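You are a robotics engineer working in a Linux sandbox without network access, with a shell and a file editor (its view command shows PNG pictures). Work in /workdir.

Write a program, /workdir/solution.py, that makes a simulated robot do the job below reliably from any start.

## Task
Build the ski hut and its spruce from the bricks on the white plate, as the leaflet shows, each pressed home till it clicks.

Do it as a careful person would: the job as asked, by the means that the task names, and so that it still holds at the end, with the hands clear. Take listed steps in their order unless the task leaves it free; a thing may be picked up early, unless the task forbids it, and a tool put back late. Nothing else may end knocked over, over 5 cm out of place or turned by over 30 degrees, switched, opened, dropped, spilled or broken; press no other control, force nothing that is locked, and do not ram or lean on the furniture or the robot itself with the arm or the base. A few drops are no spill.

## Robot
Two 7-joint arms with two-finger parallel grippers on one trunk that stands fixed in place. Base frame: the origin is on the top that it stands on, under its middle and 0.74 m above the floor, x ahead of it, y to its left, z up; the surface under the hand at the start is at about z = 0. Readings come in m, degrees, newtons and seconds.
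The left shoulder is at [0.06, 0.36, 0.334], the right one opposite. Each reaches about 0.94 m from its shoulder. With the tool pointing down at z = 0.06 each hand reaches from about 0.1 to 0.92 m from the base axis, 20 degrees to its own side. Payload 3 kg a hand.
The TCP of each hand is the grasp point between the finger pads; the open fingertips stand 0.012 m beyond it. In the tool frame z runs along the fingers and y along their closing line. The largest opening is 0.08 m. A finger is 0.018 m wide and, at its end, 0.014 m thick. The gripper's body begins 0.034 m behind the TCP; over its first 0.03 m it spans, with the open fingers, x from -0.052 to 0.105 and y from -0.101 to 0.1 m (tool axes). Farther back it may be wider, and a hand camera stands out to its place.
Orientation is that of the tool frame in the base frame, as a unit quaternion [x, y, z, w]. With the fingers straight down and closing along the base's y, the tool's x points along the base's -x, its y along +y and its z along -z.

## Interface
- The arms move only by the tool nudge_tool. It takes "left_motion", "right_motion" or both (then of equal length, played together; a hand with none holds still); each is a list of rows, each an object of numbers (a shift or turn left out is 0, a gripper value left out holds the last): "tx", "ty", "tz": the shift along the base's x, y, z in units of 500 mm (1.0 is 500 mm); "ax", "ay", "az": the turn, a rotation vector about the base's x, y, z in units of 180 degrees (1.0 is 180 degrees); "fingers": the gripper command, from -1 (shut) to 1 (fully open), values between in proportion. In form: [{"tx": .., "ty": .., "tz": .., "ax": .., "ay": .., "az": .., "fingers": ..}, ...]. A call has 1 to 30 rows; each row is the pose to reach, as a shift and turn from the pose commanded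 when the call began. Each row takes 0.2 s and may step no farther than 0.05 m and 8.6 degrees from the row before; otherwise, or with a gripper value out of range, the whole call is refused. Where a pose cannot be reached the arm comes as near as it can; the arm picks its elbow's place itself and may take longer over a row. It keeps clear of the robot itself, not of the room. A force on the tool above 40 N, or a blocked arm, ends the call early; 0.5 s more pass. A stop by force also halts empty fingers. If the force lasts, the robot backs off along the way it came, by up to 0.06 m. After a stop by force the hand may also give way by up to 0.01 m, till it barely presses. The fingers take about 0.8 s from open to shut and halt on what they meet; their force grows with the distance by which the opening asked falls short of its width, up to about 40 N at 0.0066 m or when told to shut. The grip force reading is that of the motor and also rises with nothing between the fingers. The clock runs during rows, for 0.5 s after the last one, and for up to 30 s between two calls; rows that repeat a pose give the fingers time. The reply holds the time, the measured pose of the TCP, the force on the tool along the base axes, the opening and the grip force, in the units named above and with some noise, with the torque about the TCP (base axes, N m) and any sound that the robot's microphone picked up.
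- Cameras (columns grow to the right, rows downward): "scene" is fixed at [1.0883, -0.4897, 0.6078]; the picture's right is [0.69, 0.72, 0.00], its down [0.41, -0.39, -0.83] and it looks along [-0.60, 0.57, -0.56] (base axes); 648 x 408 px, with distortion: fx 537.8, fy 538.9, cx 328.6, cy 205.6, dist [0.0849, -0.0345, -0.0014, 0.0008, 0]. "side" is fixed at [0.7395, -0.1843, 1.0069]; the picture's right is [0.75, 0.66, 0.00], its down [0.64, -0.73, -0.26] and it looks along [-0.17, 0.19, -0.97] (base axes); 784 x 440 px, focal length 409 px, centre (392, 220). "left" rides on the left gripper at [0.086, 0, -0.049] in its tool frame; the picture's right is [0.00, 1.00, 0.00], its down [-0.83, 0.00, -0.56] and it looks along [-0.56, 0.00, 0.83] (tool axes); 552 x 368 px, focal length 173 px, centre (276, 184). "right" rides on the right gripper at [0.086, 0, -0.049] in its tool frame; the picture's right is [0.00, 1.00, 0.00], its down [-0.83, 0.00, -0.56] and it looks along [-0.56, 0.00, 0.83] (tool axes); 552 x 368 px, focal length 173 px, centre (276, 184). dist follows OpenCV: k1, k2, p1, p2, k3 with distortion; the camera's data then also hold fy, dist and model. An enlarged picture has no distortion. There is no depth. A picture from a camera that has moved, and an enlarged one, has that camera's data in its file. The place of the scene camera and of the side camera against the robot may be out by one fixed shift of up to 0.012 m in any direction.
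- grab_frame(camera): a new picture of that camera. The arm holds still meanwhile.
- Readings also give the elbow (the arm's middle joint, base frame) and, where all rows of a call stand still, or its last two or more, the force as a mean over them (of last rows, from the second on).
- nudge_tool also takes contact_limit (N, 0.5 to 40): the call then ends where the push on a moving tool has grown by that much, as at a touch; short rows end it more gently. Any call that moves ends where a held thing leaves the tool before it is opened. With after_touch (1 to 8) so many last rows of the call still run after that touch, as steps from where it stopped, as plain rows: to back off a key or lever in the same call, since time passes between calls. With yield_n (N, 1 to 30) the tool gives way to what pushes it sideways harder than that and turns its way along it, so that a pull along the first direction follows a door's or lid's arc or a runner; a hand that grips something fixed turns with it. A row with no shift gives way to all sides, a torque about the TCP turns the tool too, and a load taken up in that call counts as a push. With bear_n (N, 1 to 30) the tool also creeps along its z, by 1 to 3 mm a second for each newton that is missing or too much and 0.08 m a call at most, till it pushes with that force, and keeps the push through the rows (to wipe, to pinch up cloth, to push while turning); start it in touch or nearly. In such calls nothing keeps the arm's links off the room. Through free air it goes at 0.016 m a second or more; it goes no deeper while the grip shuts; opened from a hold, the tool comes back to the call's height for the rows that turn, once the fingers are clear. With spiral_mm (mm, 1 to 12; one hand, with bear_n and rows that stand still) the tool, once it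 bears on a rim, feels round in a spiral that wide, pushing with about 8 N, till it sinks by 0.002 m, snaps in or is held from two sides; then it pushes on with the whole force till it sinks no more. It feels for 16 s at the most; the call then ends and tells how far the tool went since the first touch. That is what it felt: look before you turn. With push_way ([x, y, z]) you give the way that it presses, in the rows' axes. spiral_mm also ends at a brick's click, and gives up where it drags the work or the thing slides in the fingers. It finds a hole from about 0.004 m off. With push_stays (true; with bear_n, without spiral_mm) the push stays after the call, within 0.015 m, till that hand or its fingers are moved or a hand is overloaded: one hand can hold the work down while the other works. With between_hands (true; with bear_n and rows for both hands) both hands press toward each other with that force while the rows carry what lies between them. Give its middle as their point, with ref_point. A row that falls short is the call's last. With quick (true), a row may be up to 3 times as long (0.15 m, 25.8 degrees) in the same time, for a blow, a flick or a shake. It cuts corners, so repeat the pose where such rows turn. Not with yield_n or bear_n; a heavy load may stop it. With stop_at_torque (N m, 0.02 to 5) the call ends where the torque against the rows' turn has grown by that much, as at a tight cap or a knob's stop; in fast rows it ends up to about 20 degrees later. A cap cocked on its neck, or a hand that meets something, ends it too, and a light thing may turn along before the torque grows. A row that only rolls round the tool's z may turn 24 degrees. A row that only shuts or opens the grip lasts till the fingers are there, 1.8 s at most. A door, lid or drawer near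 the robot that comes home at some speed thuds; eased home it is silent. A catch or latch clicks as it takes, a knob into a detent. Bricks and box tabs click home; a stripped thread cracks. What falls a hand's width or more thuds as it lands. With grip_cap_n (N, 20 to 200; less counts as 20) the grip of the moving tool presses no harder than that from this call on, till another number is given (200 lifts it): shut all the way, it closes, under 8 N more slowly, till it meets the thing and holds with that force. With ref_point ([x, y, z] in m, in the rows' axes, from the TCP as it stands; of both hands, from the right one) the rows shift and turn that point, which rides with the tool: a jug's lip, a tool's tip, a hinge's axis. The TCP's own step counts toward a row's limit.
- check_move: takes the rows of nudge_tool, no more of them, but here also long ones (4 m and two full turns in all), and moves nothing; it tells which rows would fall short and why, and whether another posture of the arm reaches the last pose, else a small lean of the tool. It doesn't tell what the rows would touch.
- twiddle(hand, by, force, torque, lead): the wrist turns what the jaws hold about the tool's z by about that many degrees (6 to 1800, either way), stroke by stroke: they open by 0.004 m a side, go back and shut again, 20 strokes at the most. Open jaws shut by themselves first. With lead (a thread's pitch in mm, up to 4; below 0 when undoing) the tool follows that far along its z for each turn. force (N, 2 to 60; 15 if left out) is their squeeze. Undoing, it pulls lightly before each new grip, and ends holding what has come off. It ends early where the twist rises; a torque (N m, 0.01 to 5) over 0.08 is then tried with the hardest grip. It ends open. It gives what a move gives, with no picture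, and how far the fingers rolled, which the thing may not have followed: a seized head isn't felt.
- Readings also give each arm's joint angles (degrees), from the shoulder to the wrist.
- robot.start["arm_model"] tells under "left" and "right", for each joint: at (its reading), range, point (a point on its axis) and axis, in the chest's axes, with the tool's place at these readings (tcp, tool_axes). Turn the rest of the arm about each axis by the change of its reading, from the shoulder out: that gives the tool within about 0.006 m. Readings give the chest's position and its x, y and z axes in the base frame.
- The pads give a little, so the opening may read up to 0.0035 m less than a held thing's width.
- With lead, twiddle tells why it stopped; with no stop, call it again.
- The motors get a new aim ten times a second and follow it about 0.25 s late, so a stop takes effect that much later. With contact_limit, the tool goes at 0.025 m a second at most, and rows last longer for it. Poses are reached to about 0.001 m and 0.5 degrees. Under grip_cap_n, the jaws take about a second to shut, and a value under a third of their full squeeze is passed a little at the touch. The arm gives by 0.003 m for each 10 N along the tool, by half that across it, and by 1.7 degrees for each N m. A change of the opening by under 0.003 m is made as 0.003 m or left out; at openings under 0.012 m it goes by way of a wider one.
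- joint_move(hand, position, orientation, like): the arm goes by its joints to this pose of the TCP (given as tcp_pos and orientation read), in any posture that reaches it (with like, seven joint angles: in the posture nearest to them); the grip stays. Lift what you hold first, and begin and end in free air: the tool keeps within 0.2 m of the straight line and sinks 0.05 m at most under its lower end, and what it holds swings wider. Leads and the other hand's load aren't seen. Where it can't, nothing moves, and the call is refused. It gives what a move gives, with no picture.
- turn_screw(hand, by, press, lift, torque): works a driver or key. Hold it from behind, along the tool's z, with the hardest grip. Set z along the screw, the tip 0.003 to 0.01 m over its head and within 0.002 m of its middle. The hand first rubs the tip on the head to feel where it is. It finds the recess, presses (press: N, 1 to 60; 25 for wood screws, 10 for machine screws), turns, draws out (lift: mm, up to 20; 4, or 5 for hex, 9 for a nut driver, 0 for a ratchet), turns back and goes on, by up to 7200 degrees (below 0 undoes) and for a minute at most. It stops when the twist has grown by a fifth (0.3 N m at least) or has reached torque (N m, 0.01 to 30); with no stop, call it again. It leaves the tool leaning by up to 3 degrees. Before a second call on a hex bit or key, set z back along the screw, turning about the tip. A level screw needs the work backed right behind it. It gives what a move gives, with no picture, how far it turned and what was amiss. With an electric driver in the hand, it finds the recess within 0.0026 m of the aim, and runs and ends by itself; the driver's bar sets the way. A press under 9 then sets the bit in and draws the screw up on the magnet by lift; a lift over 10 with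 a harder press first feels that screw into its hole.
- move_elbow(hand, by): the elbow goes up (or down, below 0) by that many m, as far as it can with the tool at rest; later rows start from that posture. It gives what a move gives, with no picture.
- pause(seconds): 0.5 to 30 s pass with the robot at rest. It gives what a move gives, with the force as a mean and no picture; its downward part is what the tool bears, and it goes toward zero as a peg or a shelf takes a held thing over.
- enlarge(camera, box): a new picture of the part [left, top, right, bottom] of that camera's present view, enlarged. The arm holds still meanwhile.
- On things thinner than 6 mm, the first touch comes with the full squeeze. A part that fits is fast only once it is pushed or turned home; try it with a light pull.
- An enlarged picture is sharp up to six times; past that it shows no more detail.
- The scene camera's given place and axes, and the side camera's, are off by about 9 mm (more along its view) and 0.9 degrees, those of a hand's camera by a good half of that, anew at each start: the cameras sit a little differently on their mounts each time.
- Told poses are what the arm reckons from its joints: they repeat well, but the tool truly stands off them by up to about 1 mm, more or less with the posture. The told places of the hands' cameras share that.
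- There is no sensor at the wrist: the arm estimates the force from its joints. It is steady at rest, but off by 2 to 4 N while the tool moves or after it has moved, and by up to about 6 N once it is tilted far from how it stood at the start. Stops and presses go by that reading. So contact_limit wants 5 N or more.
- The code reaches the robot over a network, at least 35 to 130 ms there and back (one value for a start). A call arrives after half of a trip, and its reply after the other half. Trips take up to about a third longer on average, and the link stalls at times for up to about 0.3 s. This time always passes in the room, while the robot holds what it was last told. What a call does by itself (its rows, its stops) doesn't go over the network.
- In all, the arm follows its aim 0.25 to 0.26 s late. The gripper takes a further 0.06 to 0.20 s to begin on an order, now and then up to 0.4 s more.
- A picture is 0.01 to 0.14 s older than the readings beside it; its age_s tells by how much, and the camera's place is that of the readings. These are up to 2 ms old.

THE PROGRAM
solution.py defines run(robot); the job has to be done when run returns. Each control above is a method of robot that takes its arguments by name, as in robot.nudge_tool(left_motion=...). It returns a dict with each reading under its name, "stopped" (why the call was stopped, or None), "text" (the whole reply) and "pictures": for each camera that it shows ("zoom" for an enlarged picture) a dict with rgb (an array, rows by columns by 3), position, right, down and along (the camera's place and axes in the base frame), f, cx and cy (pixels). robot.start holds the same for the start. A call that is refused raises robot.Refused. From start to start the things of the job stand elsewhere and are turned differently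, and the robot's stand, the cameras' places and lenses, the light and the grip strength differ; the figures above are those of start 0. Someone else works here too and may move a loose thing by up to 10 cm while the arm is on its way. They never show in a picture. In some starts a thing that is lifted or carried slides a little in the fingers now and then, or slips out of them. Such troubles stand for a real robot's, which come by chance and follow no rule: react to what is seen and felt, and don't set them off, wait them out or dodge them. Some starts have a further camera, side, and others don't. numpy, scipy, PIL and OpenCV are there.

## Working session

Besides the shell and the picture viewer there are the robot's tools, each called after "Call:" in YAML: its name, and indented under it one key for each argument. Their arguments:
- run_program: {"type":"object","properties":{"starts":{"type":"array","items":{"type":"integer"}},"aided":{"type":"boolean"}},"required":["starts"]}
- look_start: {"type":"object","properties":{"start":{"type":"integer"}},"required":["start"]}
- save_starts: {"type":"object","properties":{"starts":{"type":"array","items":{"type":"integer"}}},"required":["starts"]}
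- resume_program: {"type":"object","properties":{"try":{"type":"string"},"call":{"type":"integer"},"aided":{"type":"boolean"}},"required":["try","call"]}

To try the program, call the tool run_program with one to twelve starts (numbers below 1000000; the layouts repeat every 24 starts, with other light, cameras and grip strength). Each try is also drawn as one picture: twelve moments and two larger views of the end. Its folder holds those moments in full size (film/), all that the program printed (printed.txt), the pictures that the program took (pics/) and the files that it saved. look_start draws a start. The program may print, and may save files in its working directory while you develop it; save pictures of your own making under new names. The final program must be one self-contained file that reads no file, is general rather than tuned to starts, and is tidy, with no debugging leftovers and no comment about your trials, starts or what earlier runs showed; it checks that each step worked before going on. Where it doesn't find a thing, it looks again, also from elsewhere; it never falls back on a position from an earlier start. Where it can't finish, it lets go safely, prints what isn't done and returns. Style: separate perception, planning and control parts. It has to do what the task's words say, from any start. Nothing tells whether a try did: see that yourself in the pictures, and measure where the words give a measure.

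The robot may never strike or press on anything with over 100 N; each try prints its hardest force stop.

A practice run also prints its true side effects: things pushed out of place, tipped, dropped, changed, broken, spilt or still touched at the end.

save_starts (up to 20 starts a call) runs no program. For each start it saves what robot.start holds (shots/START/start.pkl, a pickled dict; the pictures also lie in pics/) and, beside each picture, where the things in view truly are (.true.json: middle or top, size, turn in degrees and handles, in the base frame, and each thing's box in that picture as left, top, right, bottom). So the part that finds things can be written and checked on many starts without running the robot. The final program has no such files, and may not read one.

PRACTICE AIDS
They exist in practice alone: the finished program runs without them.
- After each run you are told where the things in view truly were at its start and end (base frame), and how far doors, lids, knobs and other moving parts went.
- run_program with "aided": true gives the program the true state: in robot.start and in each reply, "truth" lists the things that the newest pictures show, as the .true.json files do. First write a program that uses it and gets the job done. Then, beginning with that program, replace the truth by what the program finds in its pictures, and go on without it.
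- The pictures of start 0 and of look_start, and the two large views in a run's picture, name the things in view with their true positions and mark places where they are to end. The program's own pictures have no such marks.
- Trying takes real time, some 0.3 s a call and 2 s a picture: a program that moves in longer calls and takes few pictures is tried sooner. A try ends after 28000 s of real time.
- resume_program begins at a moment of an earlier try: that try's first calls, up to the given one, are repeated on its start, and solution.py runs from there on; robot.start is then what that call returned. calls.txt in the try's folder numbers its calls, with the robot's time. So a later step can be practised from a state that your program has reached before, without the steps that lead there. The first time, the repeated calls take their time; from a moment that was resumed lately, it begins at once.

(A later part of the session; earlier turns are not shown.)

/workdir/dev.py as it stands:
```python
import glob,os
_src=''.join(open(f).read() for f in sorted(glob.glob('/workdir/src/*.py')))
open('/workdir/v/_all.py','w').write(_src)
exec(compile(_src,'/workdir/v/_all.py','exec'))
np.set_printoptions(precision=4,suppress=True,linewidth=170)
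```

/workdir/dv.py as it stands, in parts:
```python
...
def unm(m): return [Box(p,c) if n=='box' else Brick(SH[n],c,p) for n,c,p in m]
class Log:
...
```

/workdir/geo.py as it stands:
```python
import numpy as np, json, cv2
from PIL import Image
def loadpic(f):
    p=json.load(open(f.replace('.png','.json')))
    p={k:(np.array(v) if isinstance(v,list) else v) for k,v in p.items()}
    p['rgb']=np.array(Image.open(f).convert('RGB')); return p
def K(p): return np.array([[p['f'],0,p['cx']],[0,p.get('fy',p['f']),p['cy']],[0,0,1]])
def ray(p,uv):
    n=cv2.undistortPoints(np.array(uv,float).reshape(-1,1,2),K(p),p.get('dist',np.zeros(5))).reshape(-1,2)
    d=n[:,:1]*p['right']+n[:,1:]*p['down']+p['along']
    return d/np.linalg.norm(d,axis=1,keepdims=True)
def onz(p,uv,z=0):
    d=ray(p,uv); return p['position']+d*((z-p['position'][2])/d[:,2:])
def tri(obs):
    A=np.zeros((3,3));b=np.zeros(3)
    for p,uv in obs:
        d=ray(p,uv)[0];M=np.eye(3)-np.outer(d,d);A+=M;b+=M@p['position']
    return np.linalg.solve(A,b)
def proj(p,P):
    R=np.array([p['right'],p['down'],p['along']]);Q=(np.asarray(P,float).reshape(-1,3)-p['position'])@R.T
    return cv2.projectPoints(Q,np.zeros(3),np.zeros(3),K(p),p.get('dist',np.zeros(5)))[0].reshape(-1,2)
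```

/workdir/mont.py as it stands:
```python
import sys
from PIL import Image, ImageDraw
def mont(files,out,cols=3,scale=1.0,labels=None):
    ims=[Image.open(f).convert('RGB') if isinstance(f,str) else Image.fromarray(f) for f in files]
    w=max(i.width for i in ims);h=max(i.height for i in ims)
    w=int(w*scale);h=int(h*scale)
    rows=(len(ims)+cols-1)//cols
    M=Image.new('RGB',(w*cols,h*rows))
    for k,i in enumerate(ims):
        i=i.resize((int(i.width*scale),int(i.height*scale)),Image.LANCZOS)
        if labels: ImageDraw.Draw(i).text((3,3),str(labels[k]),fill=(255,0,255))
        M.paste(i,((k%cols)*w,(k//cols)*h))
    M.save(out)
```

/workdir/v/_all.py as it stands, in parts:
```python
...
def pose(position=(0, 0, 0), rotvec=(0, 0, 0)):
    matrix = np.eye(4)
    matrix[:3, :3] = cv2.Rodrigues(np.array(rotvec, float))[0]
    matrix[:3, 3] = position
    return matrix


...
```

```bash
cd /workdir && cat src/i_build.py src/j_run.py dev_log.py exp_tail.py resume.py nt.sh dv.py
```

```text
# ======================================================================================
# Control: handling one brick
# ======================================================================================

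PRESS_LIMIT = 35.0          # newtons
SUNK = 2 * MM               # a brick that stands lower than this over its seat has taken in the studs
EMPTY = 0.02                # fingers that are shut further than this hold no brick


def stray(shape, offset):
    """How far sideways, at most, the offset takes a corner of the brick's foot."""
    foot = shape.corners[shape.corners[:, 2] == 0]
    return np.linalg.norm((apply(offset, foot) - foot)[:, :2], axis=1).max()


def clear_side(seat, built):
    """The diagonal, in the plate's frame, that leads from the seat away from any bricks beside it."""
    middle, way = apply(seat.pose, (0, 0, 0.5 * PLATE_HEIGHT)), np.array([1.0, 1.0, 0.0])
    for axis in (0, 1):
        beside = middle + np.eye(3)[axis] * (np.abs(seat.pose[axis, :2]) @ seat.shape.half + 2 * MM)
        if any(other.shape.block.moved(other.pose).distance(beside) <= 0 for other in built):
            way[axis] = -1
    return way


class Handler:
    """Picks, sets down and seats bricks with the working arm."""

    def __init__(self, crew, surveyor):
        self.crew, self.site, self.surveyor = crew, crew.site, surveyor
        self.load = None        # the brick in the fingers, in the tool frame

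    @property
    def arm(self):
        return self.crew.arms[self.site.working]

    def held(self):
        if self.arm.opening < EMPTY:
            raise Hindered(f"the {self.load} has slipped out")
        return self.load.moved(self.arm.tool)

    def let_go(self, slack):
        self.arm.set_fingers(min(WIDEST, self.arm.opening + slack))
        self.load = None

    # ---- on the table

    def pick(self, brick, take):
        arm, site = self.crew.use(take.side), self.site
        self.crew.travel(arm, take.entry, take.grasp.opening(PICK_SLACK))
        self.surveyor.scan(arm, near=brick.pose[:3, 3])
        fit = locate(arm.look_at(brick.bulk.pose[:3, 3], 0.05), alone(brick), take.frame, 0.008, 6 * DEG, site.assembly())
        site.loose = [other for other in site.loose if gap(other.pose, brick.pose)[0] > 0.02]
        if fit.quality < TRUSTED:
            raise Hindered(f"the {brick} isn't where it was")
        take.frame = levelled(fit.pose)
        if take.judged(site.surroundings()).room < -SQUEEZE - MM:
            raise Hindered(f"there is no room round the {brick}")
        arm.go(shifted(take.tool, 0.5 * (take.entry - take.tool)[:3, 3]))
        arm.go(take.tool, contact_limit=9)
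        arm.set_fingers(0)
        if arm.opening < EMPTY:
            raise Hindered(f"the fingers have missed the {brick}")
        self.load = Brick(brick.shape, brick.colour, invert(arm.tool) @ take.frame)
        self.load.pose[1, 3] = 0
        arm.go(take.entry)

    def set_down(self, put):
        arm, load = self.arm, self.load
        self.crew.travel(arm, put.entry, load=load)
        if not TableMap(arm.look(), [self.held()]).is_bare(Brick(load.shape, "", put.frame), seen=0.3):
            raise Hindered("the spot for the brick isn't free")
        lowest = apply(put.tool @ load.pose, load.shape.corners)[:, 2].min()
        arm.go(raised(put.tool, 0.012 - lowest))
        arm.send([((0, 0, -0.004 * k), (0, 0, 0)) for k in (1, 2, 3)], contact_limit=7)
        spot = self.held().bulk.pose[:3, 3]
        self.let_go(PICK_SLACK)
        arm.go(put.entry)
        brick, _ = identify(arm.look_at(spot, 0.06), spot, self.site.assembly(), [load.shape])
        if brick is None:
            raise Hindered(f"the {load} isn't seen where it was set down")
        self.site.note(brick)

    # ---- on the plate

    def sight_plate(self, view, screens=()):
        site = self.site
        fit = locate(view, site.model(), site.plate, 5 * MM, 1.5 * DEG, screens)
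        if not is_sound(view, site.model(), fit, screens):
            raise Hindered("the plate isn't where it was")
        site.plate = levelled(fit.pose, fit.pose[2, 3])

    def sight(self, seat, radius=0.055):
        """Measures the held brick and the plate in one picture; gives the brick's pose in its seat's frame."""
        site, arm = self.site, self.arm
        view = arm.look_at((self.held().bulk.pose[:3, 3] + apply(site.plate, seat.pose[:3, 3])) / 2, radius)
        fit = locate_held(view, arm.tool, self.load, site.assembly())
        if fit.quality < TRUSTED - 0.1:
            raise Hindered(f"the {self.load} has moved in the fingers")
        self.load.pose = invert(arm.tool) @ fit.pose
        self.sight_plate(view, [self.held()])
        return invert(site.plate @ seat.pose) @ fit.pose

    def aim(self, seat, height, aside=0.0):
        """The tool's pose that has the held brick so high over its seat and so far off its neighbours."""
        shift = clear_side(seat, self.site.built) * aside + (0, 0, height)
        return self.site.plate @ shifted(seat.pose, shift) @ invert(self.load.pose)

    def align(self, seat, height):
        """Corrects and looks till the held brick hangs squarely over its seat; gives its height there."""
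        for share, tolerance in ((1, 0.45), (0.5, 0.45), (0.5, 0.5), (0.5, 0.55), (0.5, 0.6), (0.5, 0.7)):
            target = self.aim(seat, height)
            self.arm.settle(target, (self.aim(seat, height + 3 * MM, 1.2 * MM) - target)[:3, 3], share)
            offset = self.sight(seat)
            if stray(seat.shape, offset) < tolerance * MM and abs(offset[2, 3] - height) < 1 * MM:
                break
        return offset[2, 3]

    def place(self, seat, put):
        site, arm, clicks = self.site, self.arm, self.crew.link.clicks
        overview = raised(put.entry, max(0, site.safe_height() - put.entry[2, 3]))
        self.crew.travel(arm, overview, load=self.load)
        self.sight(seat, 0.06 + 0.6 * gap(overview, put.tool)[0])
        height = put.grasp.hover or STUD_HEIGHT + 2 * MM
        arm.go(self.aim(seat, BRICK_HEIGHT + STUD_HEIGHT + 4 * MM, 2 * MM))
        arm.go(self.aim(seat, height + 3 * MM, 2 * MM), contact_limit=9)
        self.sight(seat)
        for drag in (None, np.zeros(3), np.zeros(3)):
            hanging = self.align(seat, height)
            if put.grasp.hover:
                break
            arm.press(hanging - STUD_HEIGHT, PRESS_LIMIT, drag)
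            if self.crew.link.clicks > clicks or self.sight(seat)[2, 3] < SUNK:
                break
        self.let_go(RELEASE_SLACK)
        arm.go(raised(arm.tool, SEAT_RISE))
        for attempt in range(5):
            if self.crew.link.clicks > clicks:
                site.built.append(seat)
                self.sight_plate(arm.look_at(apply(site.plate, seat.pose[:3, 3]), 0.07))
                return
            self.press_from_above(seat, attempt)
        raise Hindered(f"the {seat} hasn't clicked")

    def press_from_above(self, seat, attempt):
        """Presses a brick that rests over its seat with the shut fingers, drawing it into line as they touch it."""
        site, arm = self.site, self.arm
        view = arm.look_at(apply(site.plate, seat.bulk.pose[:3, 3]), 0.055)
        fit = locate(view, alone(seat), site.plate @ raised(seat.pose, 0.7 * STUD_HEIGHT), 5 * MM, 6 * DEG, site.assembly(), RESTING)
        self.sight_plate(view, [Brick(seat.shape, seat.colour, fit.pose)])
        if fit.quality < TRUSTED - 0.1:
            raise Hindered(f"the {seat} isn't over its seat")
        home = site.plate @ seat.pose
        offset, drag = invert(home) @ fit.pose, None
        say("rests", ps(offset))
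        if attempt or stray(seat.shape, offset) > 0.8 * MM:
            spot = seat.shape.studs.mean(0)
            drag = np.append((1.3 + 0.3 * attempt) * (apply(home, spot) - apply(fit.pose, spot))[:2], -yaw_of(offset))
        top = apply(fit.pose, seat.shape.studs.mean(0)) + (0, 0, STUD_HEIGHT + TIP + 2 * MM)
        arm.go(tool_pose(top + (0, 0, 0.012), heading_of(arm.tool)), 0)
        arm.set_fingers(0)
        arm.go(tool_pose(top, heading_of(arm.tool)))
        arm.press(2 * MM, PRESS_LIMIT, drag)
        arm.go(raised(arm.tool, 0.025), 0.04)


# ======================================================================================
# Control: the job, step by step
# ======================================================================================

MOST_SETBACKS = 8           # for one brick


class Builder:
    def __init__(self, robot):
        self.crew = Crew(robot)
        self.site, self.surveyor, self.planner = self.crew.site, Surveyor(self.crew), Planner(self.crew.site)
        self.handler = Handler(self.crew, self.surveyor)

    def build(self):
        self.crew.get_ready()
        self.surveyor.survey()
        self.site.plate = min(BASE.alike(self.site.plate), key=self.planner.trouble_with)
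        self.go_on()

    def go_on(self):
        for seats in STEPS.values():
            while any(seat not in self.site.built for seat in seats):
                self.fill_one([seat for seat in seats if seat not in self.site.built])

    def fill_one(self, seats):
        """Gets a brick onto one of these seats, whatever goes wrong on the way."""
        unsure = bool(self.site.missing())
        for _ in range(MOST_SETBACKS):
            try:
                if unsure:
                    self.recover()
                unsure = False
                if self.advance(seats):
                    self.planner.failures.clear()
                    return
            except Hindered as trouble:
                print(f"Setback: {trouble}.")
                unsure = True
        raise Hindered(f"the {seats[0]} can't be brought home")

    def advance(self, seats):
        """Carries out the next transfer; tells whether it has filled a seat."""
        transfer = self.planner.next_transfer(seats)
        if transfer is None:
            raise Hindered(f"no way is found to bring the {seats[0]} to its place")
        hold = transfer.take
        try:
            self.handler.pick(transfer.brick, hold)
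            hold = transfer.put
            self.handler.place(transfer.seat, hold) if transfer.seat else self.handler.set_down(hold)
        except Hindered:
            self.planner.failures.append(hold)
            raise
        return transfer.seat is not None

    def wind_up(self):
        """Lets go of any brick, takes the hands away and reports what is left undone."""
        for step in (self.free_hand, self.free_hand, self.crew.park):
            try:
                step()
            except Hindered as trouble:
                print(f"While winding up: {trouble}.")
        undone = [str(seat) for seat in SEATS if seat not in self.site.built]
        print(f"Not built in: {', '.join(undone)}." if undone else "The hut and the spruce are built; every brick is home.")

    def recover(self):
        """Draws the hand back, frees it and looks the site over again."""
        self.free_hand()
        self.surveyor.review()

    def free_hand(self):
        handler, site = self.handler, self.site
        if site.working is None:
            return
        arm = handler.arm
        if arm.opening < EMPTY:
            handler.load = None
        arm.go(raised(arm.tool, max(0, site.safe_height() - arm.tool[2, 3])))
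        if handler.load:
            put = self.planner.way_to_set_down(arm.side, arm.tool, handler.load)
            if put is None:
                raise Hindered(f"there is no spot to leave the {handler.load}")
            self.planner.failures.append(put)
            handler.set_down(put)


def run(robot):
    builder = Builder(robot)
    try:
        builder.build()
    except Hindered as trouble:
        print(f"The job is given up: {trouble}.")
    builder.wind_up()
# ---- development logging (not part of the final program)
import pickle,time,traceback
LOG={'views':[],'fits':[],'notes':[]};T0=time.time();CUR={}
def ps(T):
    r=Rotation.from_matrix(T[:3,:3]).as_euler('xyz',degrees=True)
    return '(%.2f %.2f %.2f | %.2f %.2f %.2f)'%(*(T[:3,3]*1000),*r)
def say(*a):
    LOG['notes'].append('%6.1f v%d '%(CUR['link'].reading['time_s'] if 'link' in CUR else 0,len(LOG['views'])-1)+' '.join(str(x) for x in a))
_view0=Arm._view
def _view1(self,picture):
    v=_view0(self,picture);v.index=len(LOG['views']);CUR['link']=self.link
    LOG['views'].append(dict(side=self.side,jpg=cv2.imencode('.jpg',v.rgb,[1,97,cv2.IMWRITE_JPEG_SAMPLING_FACTOR,cv2.IMWRITE_JPEG_SAMPLING_FACTOR_444])[1],camera=v.camera.copy(),told=camera_pose(picture),focal=v.focal,centre=v.centre,tool=self.tool,opening=self.opening,t=self.link.reading['time_s'],truth=self.link.reading.get('truth')))
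    return v
Arm._view=_view1
def mdl(m): return [(b.shape.name,b.colour,b.pose.copy()) if isinstance(b,Brick) else ('box',b.half,b.pose) for b in m]
_locate0=locate
def locate(view,model,guess,*a,**k):
    f=_locate0(view,model,guess,*a,**k)
    LOG['fits'].append(dict(view=view.index,model=mdl(model),guess=guess.copy(),pose=f.pose.copy(),q=f.quality,screens=mdl(a[2]) if len(a)>2 else []))
    say('locate',model[0],len(model),ps(f.pose),'q %.2f (%.2f %.2f)'%(f.quality,f.share(f.wire.on_stud),f.share(~f.wire.on_stud)));return f
_identify0=identify
def identify(view,spot,*a,**k):
    t=time.process_time();b,q=_identify0(view,spot,*a,**k)
    LOG['fits'].append(dict(view=view.index,spot=spot.copy(),model=mdl([Brick(b.shape,b.colour,np.eye(4))]) if b else None,pose=b.pose.copy() if b else None,q=q))
    say('identify',np.round(spot[:2],3),b,ps(b.pose) if b else '','q %.2f cpu %.1f'%(q,time.process_time()-t));return b,q
_cal0=calibrate
def calibrate(s,p):
    r=_cal0(s,p);say('calibrate',len(s),ps(r[0]),ps(r[1]),'misfit %.2f'%(r[2]*1000));return r
_fl0=find_leaflet
def find_leaflet(v):
    r=_fl0(v);say('leaflet',ps(r[0]),round(r[1],2));return r
_fb0=find_bins
def find_bins(*a):
    r=_fb0(*a);say('bins',[(ps(b.pose),np.round(b.half,3).tolist()) for b in r]);return r
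_tr0=Crew.travel
def _tr1(self,arm,target,*a,**k):
    CUR['link']=self.link;CUR['site']=self.site
    try: return _tr0(self,arm,target,*a,**k)
    finally: say('travel',arm.side,np.round(target[:3,3],3),round(heading_of(target)/DEG),'q',np.round(arm.read('joint angles')).astype(int).tolist(),'want',np.round(arm.chain.solve(target)[0][0]/DEG).astype(int).tolist())
Crew.travel=_tr1
def finish():
    s=CUR.get('site')
    if s: LOG['site']=dict(plate=s.plate,loose=mdl(s.loose),furniture=mdl(s.furniture),built=[SEATS.index(b) for b in s.built])
    pickle.dump(LOG,open('log.pkl','wb'));open('notes.txt','w').write('\n'.join(LOG['notes'])+'\n')
    print('real %.0f s, cpu %.0f s, %d views'%(time.time()-T0,time.process_time(),len(LOG['views'])))
_lh0=locate_held
def locate_held(view,tool,load,screens):
    t=time.process_time();f=_lh0(view,tool,load,screens)
    LOG['fits'].append(dict(view=view.index,model=mdl(alone(load)),pose=f.pose.copy(),q=f.quality,screens=mdl(screens)))
    say('  held',load,ps(invert(tool)@f.pose),'q %.2f'%f.quality);return f
_sl0=Handler.sight
def _sl1(self,*a):
    o=_sl0(self,*a);say('    off seat',ps(o));return o
Handler.sight=_sl1
_call0=Link.call
def _call1(self,control,**a):
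    CUR['link']=self
    try: r=_call0(self,control,**a)
    finally: CUR['calls']=CUR.get('calls',0)+1
    heard=[l for l in r['text'].split('\n') if 'heard' in l]
    if r.get('stopped') or heard: say('!!',control,r.get('stopped'),heard)
    if r.get('truth'):
        LOG.setdefault('truth',[]).append((r.get('time_s') or self.reading['time_s'],CUR['calls'],[(t['name'],t.get('centre'),t.get('yaw'),t.get('tilt')) for t in r['truth']]))
    return r
Link.call=_call1
_adv0=Builder.advance
def _adv1(self,seats):
    s=self.site;CUR['site']=s
    LOG.setdefault('states',[]).append(dict(call=CUR.get('calls',0),plate=s.plate.copy(),loose=mdl(s.loose),furniture=mdl(s.furniture),built=[SEATS.index(b) for b in s.built],ground=[np.array(g) for g in s.ground],working=s.working,arms={k:(a.correction.copy(),a.mount.copy()) for k,a in self.crew.arms.items()}))
    say('STATE',len(LOG['states'])-1,'call',CUR.get('calls',0))
    return _adv0(self,seats)
Builder.advance=_adv1
_hi0=Hindered.__init__
def _hi1(self,*a):
    _hi0(self,*a);say('HINDERED',*a)
Hindered.__init__=_hi1
_nt0=Planner.next_transfer
def _nt1(self,seats):
    t=time.process_time();T=_nt0(self,seats)
    if T:
        g=T.take.grasp
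        say('PLAN',T.brick,np.round(T.brick.pose[:2,3],3),T.take.side,'seat %s'%SEATS.index(T.seat) if T.seat else 'relay to %s'%np.round(T.put.frame[:2,3],2),'grasp',ps(g.tool),'hover' if g.hover else '','askew' if g.askew else '','room %.0f %.0f'%(T.take.room*1e3,T.put.room*1e3),'cpu %.1f'%(time.process_time()-t))
    return T
Planner.next_transfer=_nt1
_sf0=Arm.set_fingers
def _sf1(self,o):
    _sf0(self,o);say('fingers',round(o,4),self.opening,self.read('grasp_force'),ps(self.tool))
Arm.set_fingers=_sf1
_lg0=Handler.let_go
def _lg1(self,slack):
    if slack==RELEASE_SLACK and CUR.get('seat') is not None and self.crew.link.clicks>CUR['clicks']:
        say('BIAS');self.sight(CUR['seat'])
    _lg0(self,slack)
Handler.let_go=_lg1
_pl0=Handler.place
def _pl1(self,seat,put):
    CUR['seat']=seat;CUR['clicks']=self.crew.link.clicks
    _pl0(self,seat,put)
Handler.place=_pl1
STATE=None
MOST_SETBACKS=5
def run(robot):
    if STATE:
        import base64
        st=pickle.loads(base64.b64decode(STATE));SH={s.name:s for s in (BASE,)+SHAPES}
        unm=lambda m:[Box(p,c) if n=='box' else Brick(SH[n],c,p) for n,c,p in m]
        class R:
            def __getattr__(s,n): return getattr(robot,n)
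        r=R();r.start=dict(robot.start);r.start['pictures']={k:robot.grab_frame(camera=k)['pictures'][k] for k in ('left','right')}
        b=Builder(r);s=b.site;s.plate=st['plate'];s.loose=unm(st['loose']);s.furniture=unm(st['furniture']);s.built=[SEATS[k] for k in st['built']];s.ground=st['ground'];s.working=st['working']
        for k,(c,m) in st['arms'].items(): b.crew.arms[k].correction=c;b.crew.arms[k].mount=m
        CUR['calls']=st['call']+2;CUR['site']=s;job=b.go_on
    else:
        b=Builder(robot);job=b.build
    try: job()
    except Hindered as t: print('GIVEN UP',t)
    except Exception: print(traceback.format_exc()[-500:])
    try: b.wind_up()
    except Exception: print(traceback.format_exc()[-500:])
    finish()
import sys,glob,pickle,base64,os
run=sorted(glob.glob(f'/workdir/runs/{sys.argv[1]}*'))[0]
st=pickle.load(open(run+'/log.pkl','rb'))['states'][int(sys.argv[2])]
os.system('sh /workdir/build.sh')
s=open('/workdir/solution.py').read().replace('STATE=None','STATE=%r'%base64.b64encode(pickle.dumps(st)))
open('/workdir/solution.py','w').write(s)
print(os.path.basename(run),'call',st['call'],'built',len(st['built']))
# brief notes: sh nt.sh RUN
grep -v "travel\|held\|locate\|identify\|sound" $(ls -d /workdir/runs/$1* | head -1)/notes.txt | cut -c1-160 | awk '/ press /{if(p!=""){last=$0;next} p=1; print; next} {if(last!=""){print last; last=""} p=""; print}'
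from dev import *
import geo,tr,glob,time,pickle,json
from mont import mont
from PIL import Image
def over(view,fits,scale=2):
    im=cv2.resize(view.rgb,None,fx=scale,fy=scale,interpolation=cv2.INTER_CUBIC)
    for f in fits:
        px,_=f.wire.draw(f.pose,view)
        for (u,v),s in zip(px,f.support):
            cv2.circle(im,(int(((u+.5)*scale-.5)*8),int(((v+.5)*scale-.5)*8)),8,(0,255,255) if s>0.5 else (255,0,255),-1,cv2.LINE_AA,3)
    return im
def ps(T): 
    r=Rotation.from_matrix(T[:3,:3]).as_euler('xyz',degrees=True)
    return '(%.2f %.2f %.2f | %.2f %.2f %.2f)'%(*(T[:3,3]*1000),*r)
def lastrun(): return sorted(glob.glob('/workdir/runs/*'))[-1]
SH={s.name:s for s in (BASE,)+SHAPES}
def unm(m): return [Box(p,c) if n=='box' else Brick(SH[n],c,p) for n,c,p in m]
class Log:
    def __init__(s,run):
        if not run.startswith(('runs','/')): run=sorted(glob.glob(f'/workdir/runs/{run}*'))[0]
        s.d=pickle.load(open(run+'/log.pkl','rb'));s.views=s.d['views'];s.fits=s.d['fits'];s.site=s.d.get('site')
    def view(s,k):
        e=s.views[k];v=View(cv2.imdecode(e['jpg'],1),e['camera'],e['focal'],e['centre'],[b.moved(e['tool']) for b in finger_blocks(e['opening'])+HAND_BLOCKS[:1]]);v.index=k;return v
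    def overlay(s,k,scale=1.5):
        v=s.view(k);fs=[]
        for f in s.fits:
            if f['view']==k and f['pose'] is not None:
                w=Wire.of(unm(f['model']),f['pose'],v,unm(f.get('screens',[])));fs.append(Fit(f['pose'],w,support_of(v,w,f['pose'])))
        return over(v,fs,scale)
def drawbox(im,v,b,c=(255,0,255),s=1,o=(0,0)):
    P=b.corners()
    for a in range(8):
        for k in (1,2,4):
            if not a&k:
                L=np.linspace(P[a],P[a|k],20);L=L[(L-v.eye)@v.camera[:3,2]>0.02]
                if len(L)>1: cv2.polylines(im,[np.rint((v.project(L)+.5-o)*s-.5).clip(-5000,5000).astype(np.int32)],False,c,1,cv2.LINE_AA)
```

View /workdir/start0/pics/000_scene.png

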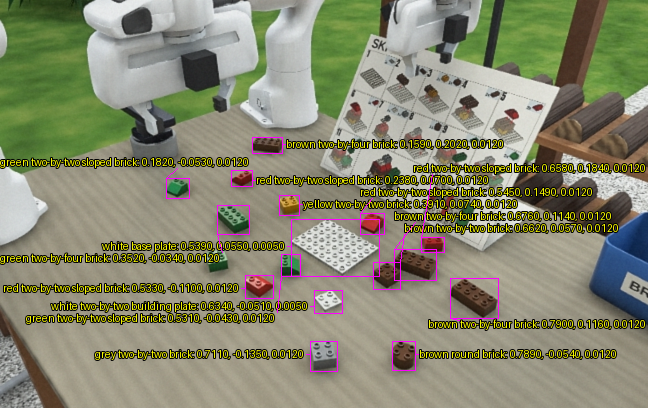

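```bash
cd /workdir && ls runs | tail -10; ls runs/016_start3 | head -20; grep -n "HINDERED\|PLAN\|!!" runs/016_start3/notes.txt | cut -c1-200 | tail -40
```

```text
012_start18
013_start18
014_start18
015_start18
016_start0
016_start1
016_start2
016_start3
016_start4
016_start5
calls.txt
film
film.png
log.pkl
notes.txt
pics
printed.txt
solution.py
120: 152.7 v91 PLAN brown 2x4 [0.499 0.058] left seat 0 grasp (-0.00 0.00 19.60 | 180.00 0.00 180.00)   room 21 3 cpu 0.3
143: 176.1 v96 !! nudge_tool None ['heard: click']
213: 245.9 v155 PLAN yellow 2x2 [0.255 0.067] right seat 2 grasp (0.00 0.00 19.60 | 180.00 0.00 90.00)   room 71 3 cpu 0.4
240: 279.2 v161 !! nudge_tool None ['heard: click']
315: 353.9 v225 PLAN brown 2x2 [0.831 0.043] left relay to [0.72 0.04] grasp (0.00 2.70 22.10 | 180.00 22.00 90.00)   room 24 11 cpu 0.3
324: 380.2 v229 PLAN brown 2x2 [0.72  0.042] left seat 1 grasp (-0.00 0.00 26.70 | 180.00 0.00 180.00) hover  room 29 0 cpu 0.2
354: 404.4 v236 !! nudge_tool None ['heard: click']
412: 477.2 v288 PLAN brown 2x4 [ 0.258 -0.185] left seat 4 grasp (-0.00 0.00 19.60 | 180.00 0.00 180.00)   room 63 3 cpu 0.7
435: 502.2 v293 !! nudge_tool None ['heard: click']
509: 579.2 v356 PLAN brown 2x4 [0.834 0.178] left seat 3 grasp (0.00 1.50 21.21 | 180.00 12.00 90.00)   room 21 7 cpu 0.4
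538: 615.3 v362 !! nudge_tool None ['heard: click']
606: 688.9 v419 PLAN red slope [ 0.516 -0.122] left seat 6 grasp (-6.00 0.00 19.60 | 180.00 0.00 180.00)   room 38 3 cpu 0.3
631: 715.4 v425 !! nudge_tool None ['heard: click']
702: 793.3 v485 PLAN red slope [ 0.429 -0.096] left seat 5 grasp (-6.00 -0.00 19.60 | 180.00 0.00 -0.00)   room 141 3 cpu 0.1
724: 817.3 v490 !! nudge_tool None ['heard: click']
795: 894.4 v550 PLAN red slope [0.411 0.14 ] right seat 7 grasp (-6.00 0.00 26.70 | 180.00 0.00 180.00) hover  room 51 0 cpu 0.2
832: 940.8 v557 !! nudge_tool None ['heard: click']
897:1021.1 v616 PLAN red slope [ 0.156 -0.022] right seat 8 grasp (-6.00 -0.00 26.70 | 180.00 0.00 -0.00) hover  room 27 0 cpu 0.2
929:1059.9 v627 !! nudge_tool None ['heard: click']
995:1143.9 v687 PLAN grey 2x2 [ 0.571 -0.15 ] right seat 10 grasp (0.00 0.00 19.60 | 180.00 0.00 90.00)   room 250 7 cpu 0.3
1016:1167.5 v692 !! nudge_tool None ['heard: click']
1089:1248.8 v754 PLAN white flat 2x2 [ 0.855 -0.021] right seat 9 grasp (-0.00 -4.13 16.49 | 180.00 -35.00 90.00)   room 6 3 cpu 0.2
1111:1274.4 v759 !! nudge_tool None ['heard: click']
1180:1358.4 v817 PLAN brown round [ 0.778 -0.114] right seat 11 grasp (1.30 -0.75 21.21 | 180.00 12.00 -30.00)   room 243 3 cpu 0.5
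1201:1383.8 v822 !! nudge_tool None ['heard: click']
1271:1462.8 v881 PLAN green 2x4 [0.145 0.122] right seat 12 grasp (-0.00 -1.50 21.21 | -180.00 12.00 -90.00)   room 17 17 cpu 0.6
1275:1470.2 v884 HINDERED the green 2x4 isn't where it was
1288:1479.4 v891 PLAN green 2x4 [0.226 0.273] right seat 12 grasp (-16.93 0.00 22.22 | 180.00 -24.00 -0.00)   room 11 1 cpu 0.5
1289:1488.7 v891 HINDERED the right arm fell short by 40 mm
1302:1499.7 v897 PLAN green 2x4 [0.226 0.273] right seat 12 grasp (-16.93 0.00 22.22 | 180.00 -24.00 -0.00)   room 11 1 cpu 0.5
1303:1508.7 v897 HINDERED the right arm fell short by 38 mm
1316:1519.8 v903 PLAN green 2x4 [0.226 0.273] right relay to [0.51 0.13] grasp (-2.70 0.00 22.10 | 180.00 22.00 180.00)   room 10 16 cpu 0.8
1317:1525.7 v903 HINDERED the right arm fell short by 44 mm
1330:1532.6 v909 PLAN green 2x4 [0.226 0.273] right relay to [0.51 0.13] grasp (-2.93 0.00 22.22 | 180.00 -24.00 -0.00)   room 10 17 cpu 0.8
1331:1541.9 v909 HINDERED the right arm fell short by 43 mm
1333:1541.9 v909 HINDERED the green 2x4 can't be brought home
```

```bash
cd /workdir && cat > t_miss.py <<'E'
from dv import *
import sys
L=Log(sys.argv[1]);k=int(sys.argv[2]) if len(sys.argv)>2 else 0
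st=L.d['states'][k]
loose=unm(st['loose'])
print(len(loose))
for b in loose: print(b,np.round(b.pose[:2,3],3))
t=L.d['truth'][0]
for n in t[2]: print(n)
E
python t_miss.py 016_start3; sed -n 1270,1335p runs/016_start3/notes.txt | cut -c1-220
```

```text
16
red slope [0.411 0.14 ]
red slope [ 0.429 -0.096]
brown 2x2 [0.831 0.043]
white flat 2x2 [ 0.855 -0.021]
yellow 2x2 [0.255 0.067]
brown round [ 0.778 -0.114]
red slope [ 0.516 -0.122]
grey 2x2 [ 0.571 -0.15 ]
brown 2x4 [0.834 0.178]
green 2x4 [0.145 0.122]
green 2x4 [0.226 0.273]
red slope [ 0.156 -0.022]
green slope [ 0.231 -0.076]
green 2x2 [0.105 0.194]
brown 2x4 [ 0.257 -0.185]
brown 2x4 [0.499 0.058]
('white base plate', [0.604, 0.043, 0.005], 96.0, 0)
('brown two-by-four brick', [0.497, 0.058, 0.012], -124.0, 0)
('brown two-by-two brick', [0.83, 0.044, 0.012], -40.0, 0)
('yellow two-by-two brick', [0.254, 0.068, 0.012], 58.0, 0)
('brown two-by-four brick', [0.257, -0.185, 0.012], -78.0, 0)
('brown two-by-four brick', [0.833, 0.179, 0.012], -82.0, 0)
('red two-by-two sloped brick', [0.155, -0.021, 0.012], -180.0, 0)
('red two-by-two sloped brick', [0.409, 0.14, 0.012], 81.0, 0)
('red two-by-two sloped brick', [0.515, -0.121, 0.012], -11.0, 0)
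('red two-by-two sloped brick', [0.428, -0.095, 0.012], 27.0, 0)
('grey two-by-two brick', [0.57, -0.149, 0.012], 11.0, 0)
('white two-by-two building plate', [0.854, -0.02, 0.005], -98.0, 0)
('brown round brick', [0.777, -0.113, 0.012], 180.0, 0)
('green two-by-four brick', [0.225, 0.274, 0.012], 62.0, 0)
('green two-by-two sloped brick', [0.231, -0.075, 0.012], -52.0, 0)
('green two-by-two sloped brick', [0.158, 0.131, 0.012], -148.0, 0)
1462.8 v881 STATE 13 call 1451
1462.8 v881 PLAN green 2x4 [0.145 0.122] right seat 12 grasp (-0.00 -1.50 21.21 | -180.00 12.00 -90.00)   room 17 17 cpu 0.6
1470.2 v881 travel right [0.149 0.115 0.081] 123 q [48, 19, 28, 145, 1, 10, -50] want [82, 17, 0, 143, 36, 13, -76]
1470.2 v883 identify [0.053 0.009] None  q 0.00 cpu 0.5
1470.2 v884 locate green 2x4 1 (144.73 123.88 -0.77 | 0.03 0.02 32.51) q 0.32 (0.24 0.40)
1470.2 v884 HINDERED the green 2x4 isn't where it was
1473.6 v885 locate white base plate 13 (606.60 49.61 0.00 | 0.00 0.00 -87.34) q 0.00 (0.00 0.00)
1473.6 v885 sound [0. 0. 0. 0. 0. 0. 0. 0. 0.]
1473.6 v887 locate white base plate 13 (485.00 160.49 -0.00 | 0.00 0.00 116.76) q 0.10 (0.13 0.06)
1473.6 v887 locate white base plate 13 (475.84 151.97 -0.00 | 0.00 0.00 109.02) q 0.09 (0.08 0.11)
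1473.6 v887 locate white base plate 13 (480.32 157.26 -0.00 | -0.00 -0.00 -61.81) q 0.08 (0.04 0.11)
1473.6 v887 locate white base plate 13 (490.08 163.81 -0.00 | 0.00 -0.00 177.17) q 0.16 (0.06 0.26)
1473.6 v887 sound [0.28 0.03 0.   0.3  0.02 0.   0.21 0.03 0.  ]
1473.6 v889 identify [0.158 0.131] green slope (158.71 131.61 0.00 | 0.00 0.00 -147.50) q 0.94 cpu 0.6
1479.4 v889 travel right [ 0.62 -0.06  0.38] 25 q [15, 32, 20, 65, -7, 104, 8] want [28, 31, 0, 65, 1, 104, 3]
1479.4 v890 locate white base plate 13 (611.74 43.70 -0.03 | -0.04 -0.05 -85.39) q 0.73 (0.72 0.75)
1479.4 v890 sound [0.75 0.3  0.3  0.27 0.07 0.08 0.3  0.09 0.08]
1479.4 v891 STATE 14 call 1467
1479.4 v891 PLAN green 2x4 [0.226 0.273] right seat 12 grasp (-16.93 0.00 22.22 | 180.00 -24.00 -0.00)   room 11 1 cpu 0.5
1488.7 v891 HINDERED the right arm fell short by 40 mm
1488.7 v891 travel right [0.213 0.247 0.081] -118 q [31, 36, 42, 119, -75, 24, -111] want [71, 33, 0, 121, -49, 5, -123]
1490.7 v892 locate white base plate 13 (610.58 40.61 0.00 | 0.00 -0.00 -86.76) q 0.29 (0.00 0.59)
1490.7 v892 sound [0.65 0.02 0.   0.36 0.01 0.   0.5  0.01 0.  ]
1490.7 v894 locate white base plate 13 (604.54 131.82 -0.00 | -0.00 -0.00 26.06) q 0.02 (0.01 0.03)
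1490.7 v894 locate white base plate 13 (631.70 134.45 0.00 | 0.00 0.00 44.01) q 0.07 (0.10 0.03)
1490.7 v894 locate white base plate 13 (616.93 108.24 0.00 | 0.00 0.00 15.08) q 0.07 (0.07 0.07)
1490.7 v894 locate white base plate 13 (565.32 -45.82 0.00 | 0.00 0.00 73.00) q 0.00 (0.00 0.00)
1490.7 v894 sound [0.06 0.09 0.05 0.01 0.   0.02 0.01 0.06 0.02]
1499.7 v895 travel right [ 0.62 -0.06  0.38] 25 q [16, 32, 18, 65, -6, 104, 7] want [28, 31, 0, 65, 1, 104, 3]
1499.7 v896 locate white base plate 13 (611.40 43.06 0.10 | -0.10 -0.07 -85.43) q 0.73 (0.73 0.74)
1499.7 v896 sound [0.75 0.31 0.31 0.27 0.07 0.08 0.32 0.1  0.09]
1499.7 v897 STATE 15 call 1480
1499.7 v897 PLAN green 2x4 [0.226 0.273] right seat 12 grasp (-16.93 0.00 22.22 | 180.00 -24.00 -0.00)   room 11 1 cpu 0.5
1508.7 v897 HINDERED the right arm fell short by 38 mm
1508.7 v897 travel right [0.213 0.247 0.081] -118 q [32, 36, 42, 119, -76, 25, -111] want [71, 33, 0, 121, -49, 5, -123]
1510.7 v898 locate white base plate 13 (610.92 43.75 0.00 | -0.00 -0.00 -86.09) q 0.33 (0.00 0.66)
1510.7 v898 sound [0.6  0.03 0.   0.31 0.01 0.   0.62 0.01 0.  ]
1510.7 v900 locate white base plate 13 (617.07 117.64 0.00 | -0.00 0.00 15.78) q 0.03 (0.01 0.05)
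1510.7 v900 locate white base plate 13 (631.42 134.28 -0.00 | 0.00 0.00 38.70) q 0.03 (0.03 0.02)
1510.7 v900 locate white base plate 13 (613.50 108.51 0.00 | -0.00 -0.00 6.91) q 0.06 (0.01 0.11)
1510.7 v900 locate white base plate 13 (563.80 -60.74 0.00 | 0.00 0.00 73.00) q 0.00 (0.00 0.00)
1510.7 v900 sound [0.11 0.12 0.08 0.02 0.02 0.01 0.   0.   0.  ]
1519.8 v901 travel right [ 0.62 -0.06  0.38] 25 q [15, 32, 19, 64, -7, 105, 8] want [28, 31, 0, 65, 1, 104, 3]
1519.8 v902 locate white base plate 13 (611.72 43.79 0.05 | -0.06 -0.04 -85.38) q 0.75 (0.75 0.74)
1519.8 v902 sound [0.75 0.3  0.31 0.27 0.07 0.08 0.3  0.1  0.08]
1519.8 v903 STATE 16 call 1493
1519.8 v903 PLAN green 2x4 [0.226 0.273] right relay to [0.51 0.13] grasp (-2.70 0.00 22.10 | 180.00 22.00 180.00)   room 10 16 cpu 0.8
1525.7 v903 HINDERED the right arm fell short by 44 mm
1525.7 v903 travel right [0.22  0.261 0.081] 62 q [54, 30, 19, 119, -47, 16, 50] want [73, 34, 0, 119, -33, 7, 43]
1527.0 v904 locate white base plate 13 (606.12 49.39 0.00 | 0.00 0.00 -87.38) q 0.00 (0.00 0.00)
1527.0 v904 sound [0. 0. 0. 0. 0. 0. 0. 0. 0.]
1527.0 v906 locate white base plate 13 (-103.17 447.98 0.00 | 0.00 -0.00 3.40) q 0.01 (0.02 0.01)
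1527.0 v906 locate white base plate 13 (-101.36 446.64 0.00 | -0.00 0.00 7.87) q 0.02 (0.01 0.04)
1527.0 v906 locate white base plate 13 (-119.25 447.59 0.00 | -0.00 -0.00 34.98) q 0.01 (0.02 0.00)
1527.0 v906 locate white base plate 13 (-136.29 474.55 0.00 | 0.00 -0.00 51.36) q 0.02 (0.00 0.04)
1527.0 v906 sound [0.04 0.03 0.01 0.01 0.   0.   0.02 0.02 0.01]
1532.6 v907 travel right [ 0.62 -0.06  0.38] 25 q [15, 32, 19, 65, -8, 104, 8] want [28, 31, 0, 65, 1, 104, 3]
1532.6 v908 locate white base plate 13 (611.89 43.62 0.20 | -0.05 -0.05 -85.36) q 0.74 (0.73 0.74)
1532.6 v908 sound [0.76 0.3  0.31 0.27 0.07 0.08 0.31 0.09 0.08]
1532.6 v909 STATE 17 call 1503
1532.6 v909 PLAN green 2x4 [0.226 0.273] right relay to [0.51 0.13] grasp (-2.93 0.00 22.22 | 180.00 -24.00 -0.00)   room 10 17 cpu 0.8
1541.9 v909 HINDERED the right arm fell short by 43 mm
1541.9 v909 travel right [0.219 0.259 0.081] -118 q [31, 38, 44, 116, -75, 26, -112] want [71, 34, 0, 119, -44, 5, -128]
1541.9 v909 HINDERED the green 2x4 can't be brought home
1549.7 v909 travel right [ 0.4  -0.48  0.42] 0 q [-34, -37, 11, 140, 7, 77, -27] want [-19, -36, 0, 140, 0, 76, -19]
```

View /workdir/runs/016_start3/film.png

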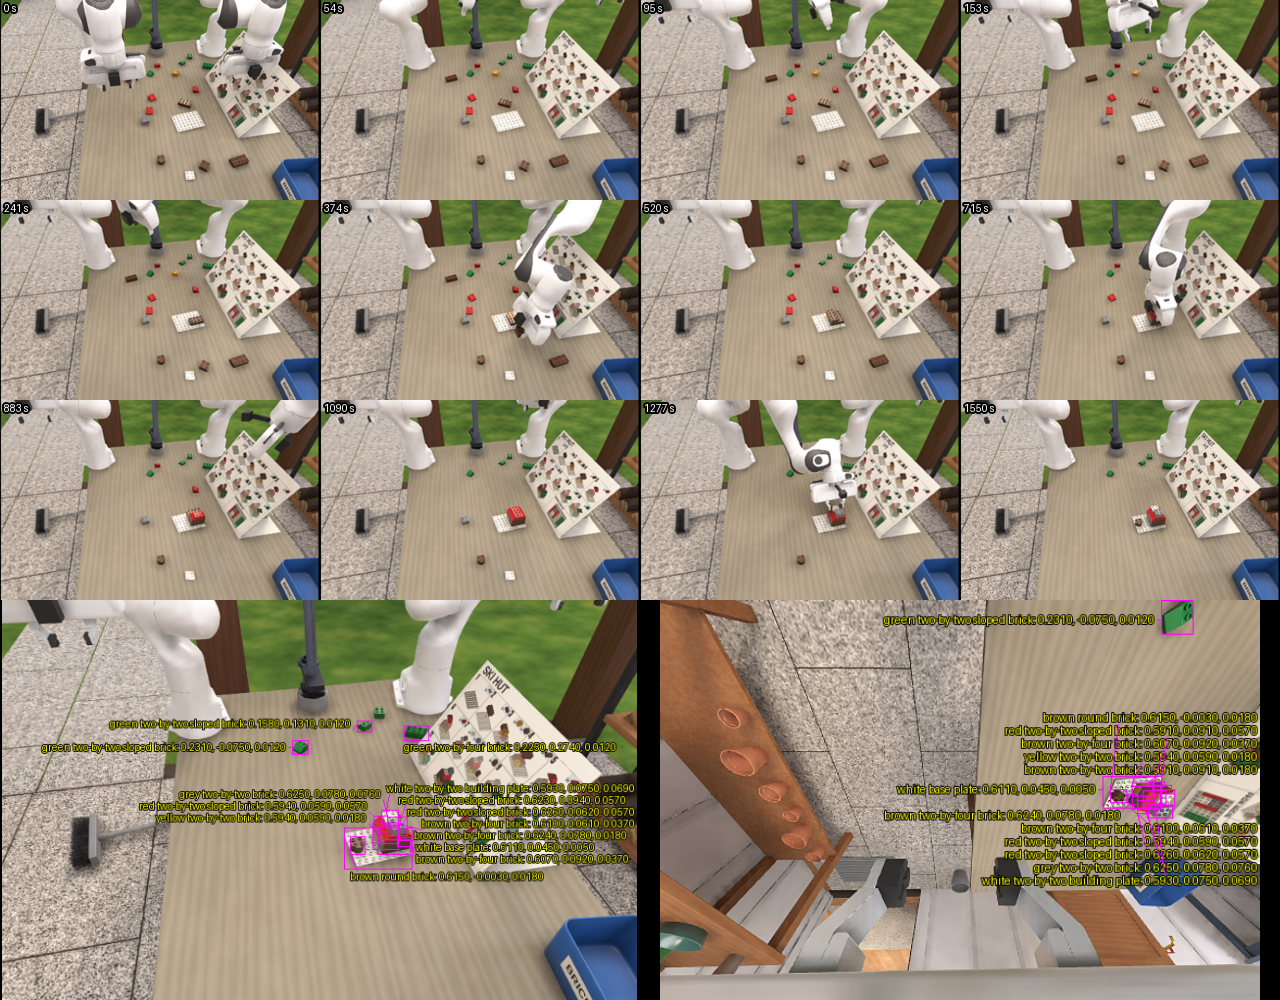

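```bash
cd /workdir && sed -n 1465,1472p runs/016_start3/calls.txt | cut -c1-600; cat runs/016_start3/printed.txt | head -30; grep -n "identify" runs/016_start3/notes.txt | head -70 | cut -c1-150
```

```text
1465 1479.4 s nudge_tool
1466 1479.5 s enlarge
1467 1480.0 s grab_frame
1468 1485.2 s nudge_tool
1469 1487.9 s nudge_tool
1470 1488.7 s nudge_tool
1471 1489.4 s nudge_tool
1472 1490.7 s nudge_tool
Setback: the green 2x4 isn't where it was.
Setback: the right arm fell short by 40 mm.
Setback: the right arm fell short by 38 mm.
Setback: the right arm fell short by 44 mm.
Setback: the right arm fell short by 43 mm.
GIVEN UP the green 2x4 can't be brought home
Not built in: green 2x4, green slope, green slope, green 2x2.
real 2105 s, cpu 324 s, 910 views
26:  46.1 v13 identify [0.411 0.139] red slope (410.66 139.51 0.00 | 0.00 0.00 81.50) q 0.85 cpu 0.4
27:  46.1 v14 identify [ 0.429 -0.096] red slope (429.50 -95.56 0.00 | 0.00 0.00 27.01) q 0.86 cpu 0.3
28:  46.1 v15 identify [0.834 0.044] brown 2x2 (831.10 42.82 0.00 | 0.00 0.00 50.25) q 0.82 cpu 0.4
29:  46.1 v16 identify [ 0.854 -0.021] white flat 2x2 (854.95 -21.04 0.00 | 0.00 0.00 82.24) q 0.67 cpu 0.3
30:  46.1 v17 identify [0.256 0.067] yellow 2x2 (255.16 67.21 0.00 | 0.00 0.00 58.41) q 0.86 cpu 0.4
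31:  46.1 v18 identify [ 0.779 -0.113] brown round (778.26 -114.33 0.00 | 0.00 0.00 -0.20) q 0.78 cpu 0.4
32:  46.1 v19 identify [ 0.514 -0.121] red slope (515.97 -121.70 0.00 | 0.00 0.00 -10.82) q 0.84 cpu 0.3
33:  46.1 v20 identify [ 0.571 -0.151] grey 2x2 (570.81 -150.10 0.00 | 0.00 0.00 11.06) q 0.86 cpu 0.3
34:  46.1 v21 identify [0.499 0.059] brown 2x4 (498.08 57.43 0.00 | 0.00 0.00 56.49) q 0.86 cpu 0.4
35:  46.1 v22 identify [0.836 0.164] brown 2x4 (834.50 178.39 0.00 | 0.00 0.00 98.17) q 0.88 cpu 0.4
36:  46.1 v23 identify [0.169 0.132] green 2x4 (145.06 121.71 0.00 | 0.00 0.00 32.50) q 0.93 cpu 0.3
37:  46.1 v24 identify [0.224 0.254] green 2x4 (226.14 273.07 0.00 | 0.00 0.00 62.42) q 0.95 cpu 0.4
39:  53.9 v26 identify [ 0.156 -0.021] red slope (155.59 -21.87 0.00 | 0.00 0.00 -179.74) q 0.86 cpu 0.3
40:  53.9 v27 identify [ 0.231 -0.076] green slope (231.18 -75.74 0.00 | 0.00 0.00 -52.35) q 0.76 cpu 0.3
41:  53.9 v28 identify [0.109 0.194] green 2x2 (105.19 193.84 0.00 | 0.00 0.00 77.65) q 0.83 cpu 0.3
42:  53.9 v29 identify [ 0.046 -0.001] None  q 0.00 cpu 0.3
43:  53.9 v30 identify [ 0.254 -0.173] brown 2x4 (257.26 -185.33 0.00 | 0.00 0.00 102.21) q 0.77 cpu 0.3
59:  83.1 v36 identify [ 0.183 -0.425] grey 2x2 (180.44 -438.12 0.00 | 0.00 0.00 22.43) q 0.57 cpu 0.3
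60:  83.1 v37 identify [ 1.038 -0.422] None  q 0.00 cpu 0.3
62:  86.7 v39 identify [0.046 0.007] None  q 0.00 cpu 0.3
63:  86.7 v40 identify [ 0.016 -0.068] None  q 0.00 cpu 0.3
68:  95.3 v43 identify [0.045 0.006] None  q 0.00 cpu 0.3
70:  98.6 v45 identify [ 1.028 -0.423] None  q 0.00 cpu 0.3
72: 101.8 v47 identify [0.046 0.01 ] None  q 0.00 cpu 0.3
73: 101.8 v48 identify [ 0.016 -0.068] None  q 0.00 cpu 0.3
77: 111.8 v51 identify [ 0.046 -0.004] None  q 0.00 cpu 0.3
79: 115.3 v53 identify [ 0.184 -0.678] None  q 0.00 cpu 0.3
80: 115.3 v54 identify [0.017 0.077] None  q 0.00 cpu 0.3
81: 115.3 v55 identify [ 0.179 -0.728] None  q 0.00 cpu 0.3
82: 115.3 v56 identify [ 0.177 -0.75 ] None  q 0.00 cpu 0.3
83: 115.3 v57 identify [ 0.044 -0.005] None  q 0.00 cpu 0.3
84: 115.3 v58 identify [ 0.487 -0.765] None  q 0.00 cpu 0.3
85: 115.3 v59 identify [ 0.554 -0.765] None  q 0.00 cpu 0.3
86: 115.3 v60 identify [ 0.419 -0.765] None  q 0.00 cpu 0.3
88: 120.9 v62 identify [ 0.417 -0.653] None  q 0.00 cpu 0.3
89: 120.9 v63 identify [ 0.409 -0.675] None  q 0.00 cpu 0.3
90: 120.9 v64 identify [1.164 0.037] None  q 0.00 cpu 0.3
91: 120.9 v65 identify [ 0.392 -0.725] None  q 0.00 cpu 0.3
92: 120.9 v66 identify [ 0.399 -0.698] None  q 0.00 cpu 0.3
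93: 120.9 v67 identify [ 0.242 -0.425] None  q 0.00 cpu 0.3
95: 126.7 v69 identify [0.047 0.005] None  q 0.00 cpu 0.3
97: 130.2 v71 identify [ 0.376 -0.584] None  q 0.00 cpu 0.3
98: 130.2 v72 identify [0.504 0.066] brown 2x4 (498.71 57.64 0.00 | 0.00 0.00 56.43) q 0.79 cpu 0.3
99: 130.2 v73 identify [ 0.381 -0.562] None  q 0.00 cpu 0.3
100: 130.2 v74 identify [ 0.229 -0.419] None  q 0.00 cpu 0.3
103: 139.4 v76 identify [ 0.015 -0.081] None  q 0.00 cpu 0.3
104: 139.4 v77 identify [0.253 0.446] None  q 0.00 cpu 0.3
105: 139.4 v78 identify [0.043 0.006] None  q 0.00 cpu 0.3
106: 139.4 v79 identify [0.208 0.446] None  q 0.00 cpu 0.3
108: 143.6 v81 identify [ 1.158 -0.061] None  q 0.00 cpu 0.3
109: 143.6 v82 identify [ 1.158 -0.301] None  q 0.00 cpu 0.3
110: 143.6 v83 identify [ 1.155 -0.039] None  q 0.00 cpu 0.3
111: 143.6 v84 identify [ 1.155 -0.084] None  q 0.00 cpu 0.3
113: 148.7 v86 identify [0.045 0.001] None  q 0.00 cpu 0.3
114: 148.7 v87 identify [ 0.188 -0.419] None  q 0.00 cpu 0.3
116: 152.7 v89 identify [ 0.222 -0.423] None  q 0.00 cpu 0.3
117: 152.7 v90 identify [ 0.394 -0.518] None  q 0.00 cpu 0.3
118: 152.7 v91 identify [0.157 0.442] None  q 0.00 cpu 0.3
155: 182.0 v101 identify [ 1.158 -0.146] None  q 0.00 cpu 0.3
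156: 182.0 v102 identify [ 1.156 -0.033] None  q 0.00 cpu 0.3
157: 182.0 v103 identify [ 1.158 -0.088] None  q 0.00 cpu 0.3
158: 182.0 v104 identify [ 1.141 -0.073] None  q 0.00 cpu 0.3
160: 186.3 v106 identify [ 1.03  -0.425] None  q 0.00 cpu 0.3
161: 186.3 v107 identify [ 0.182 -0.423] None  q 0.00 cpu 0.3
163: 189.9 v109 identify [0.045 0.004] None  q 0.00 cpu 0.3
164: 189.9 v110 identify [ 0.015 -0.069] None  q 0.00 cpu 0.3
168: 201.8 v113 identify [ 0.046 -0.001] None  q 0.00 cpu 0.3
170: 205.3 v115 identify [ 0.184 -0.679] None  q 0.00 cpu 0.3
171: 205.3 v116 identify [0.017 0.078] None  q 0.00 cpu 0.3
172: 205.3 v117 identify [ 0.174 -0.767] None  q 0.00 cpu 0.3
```

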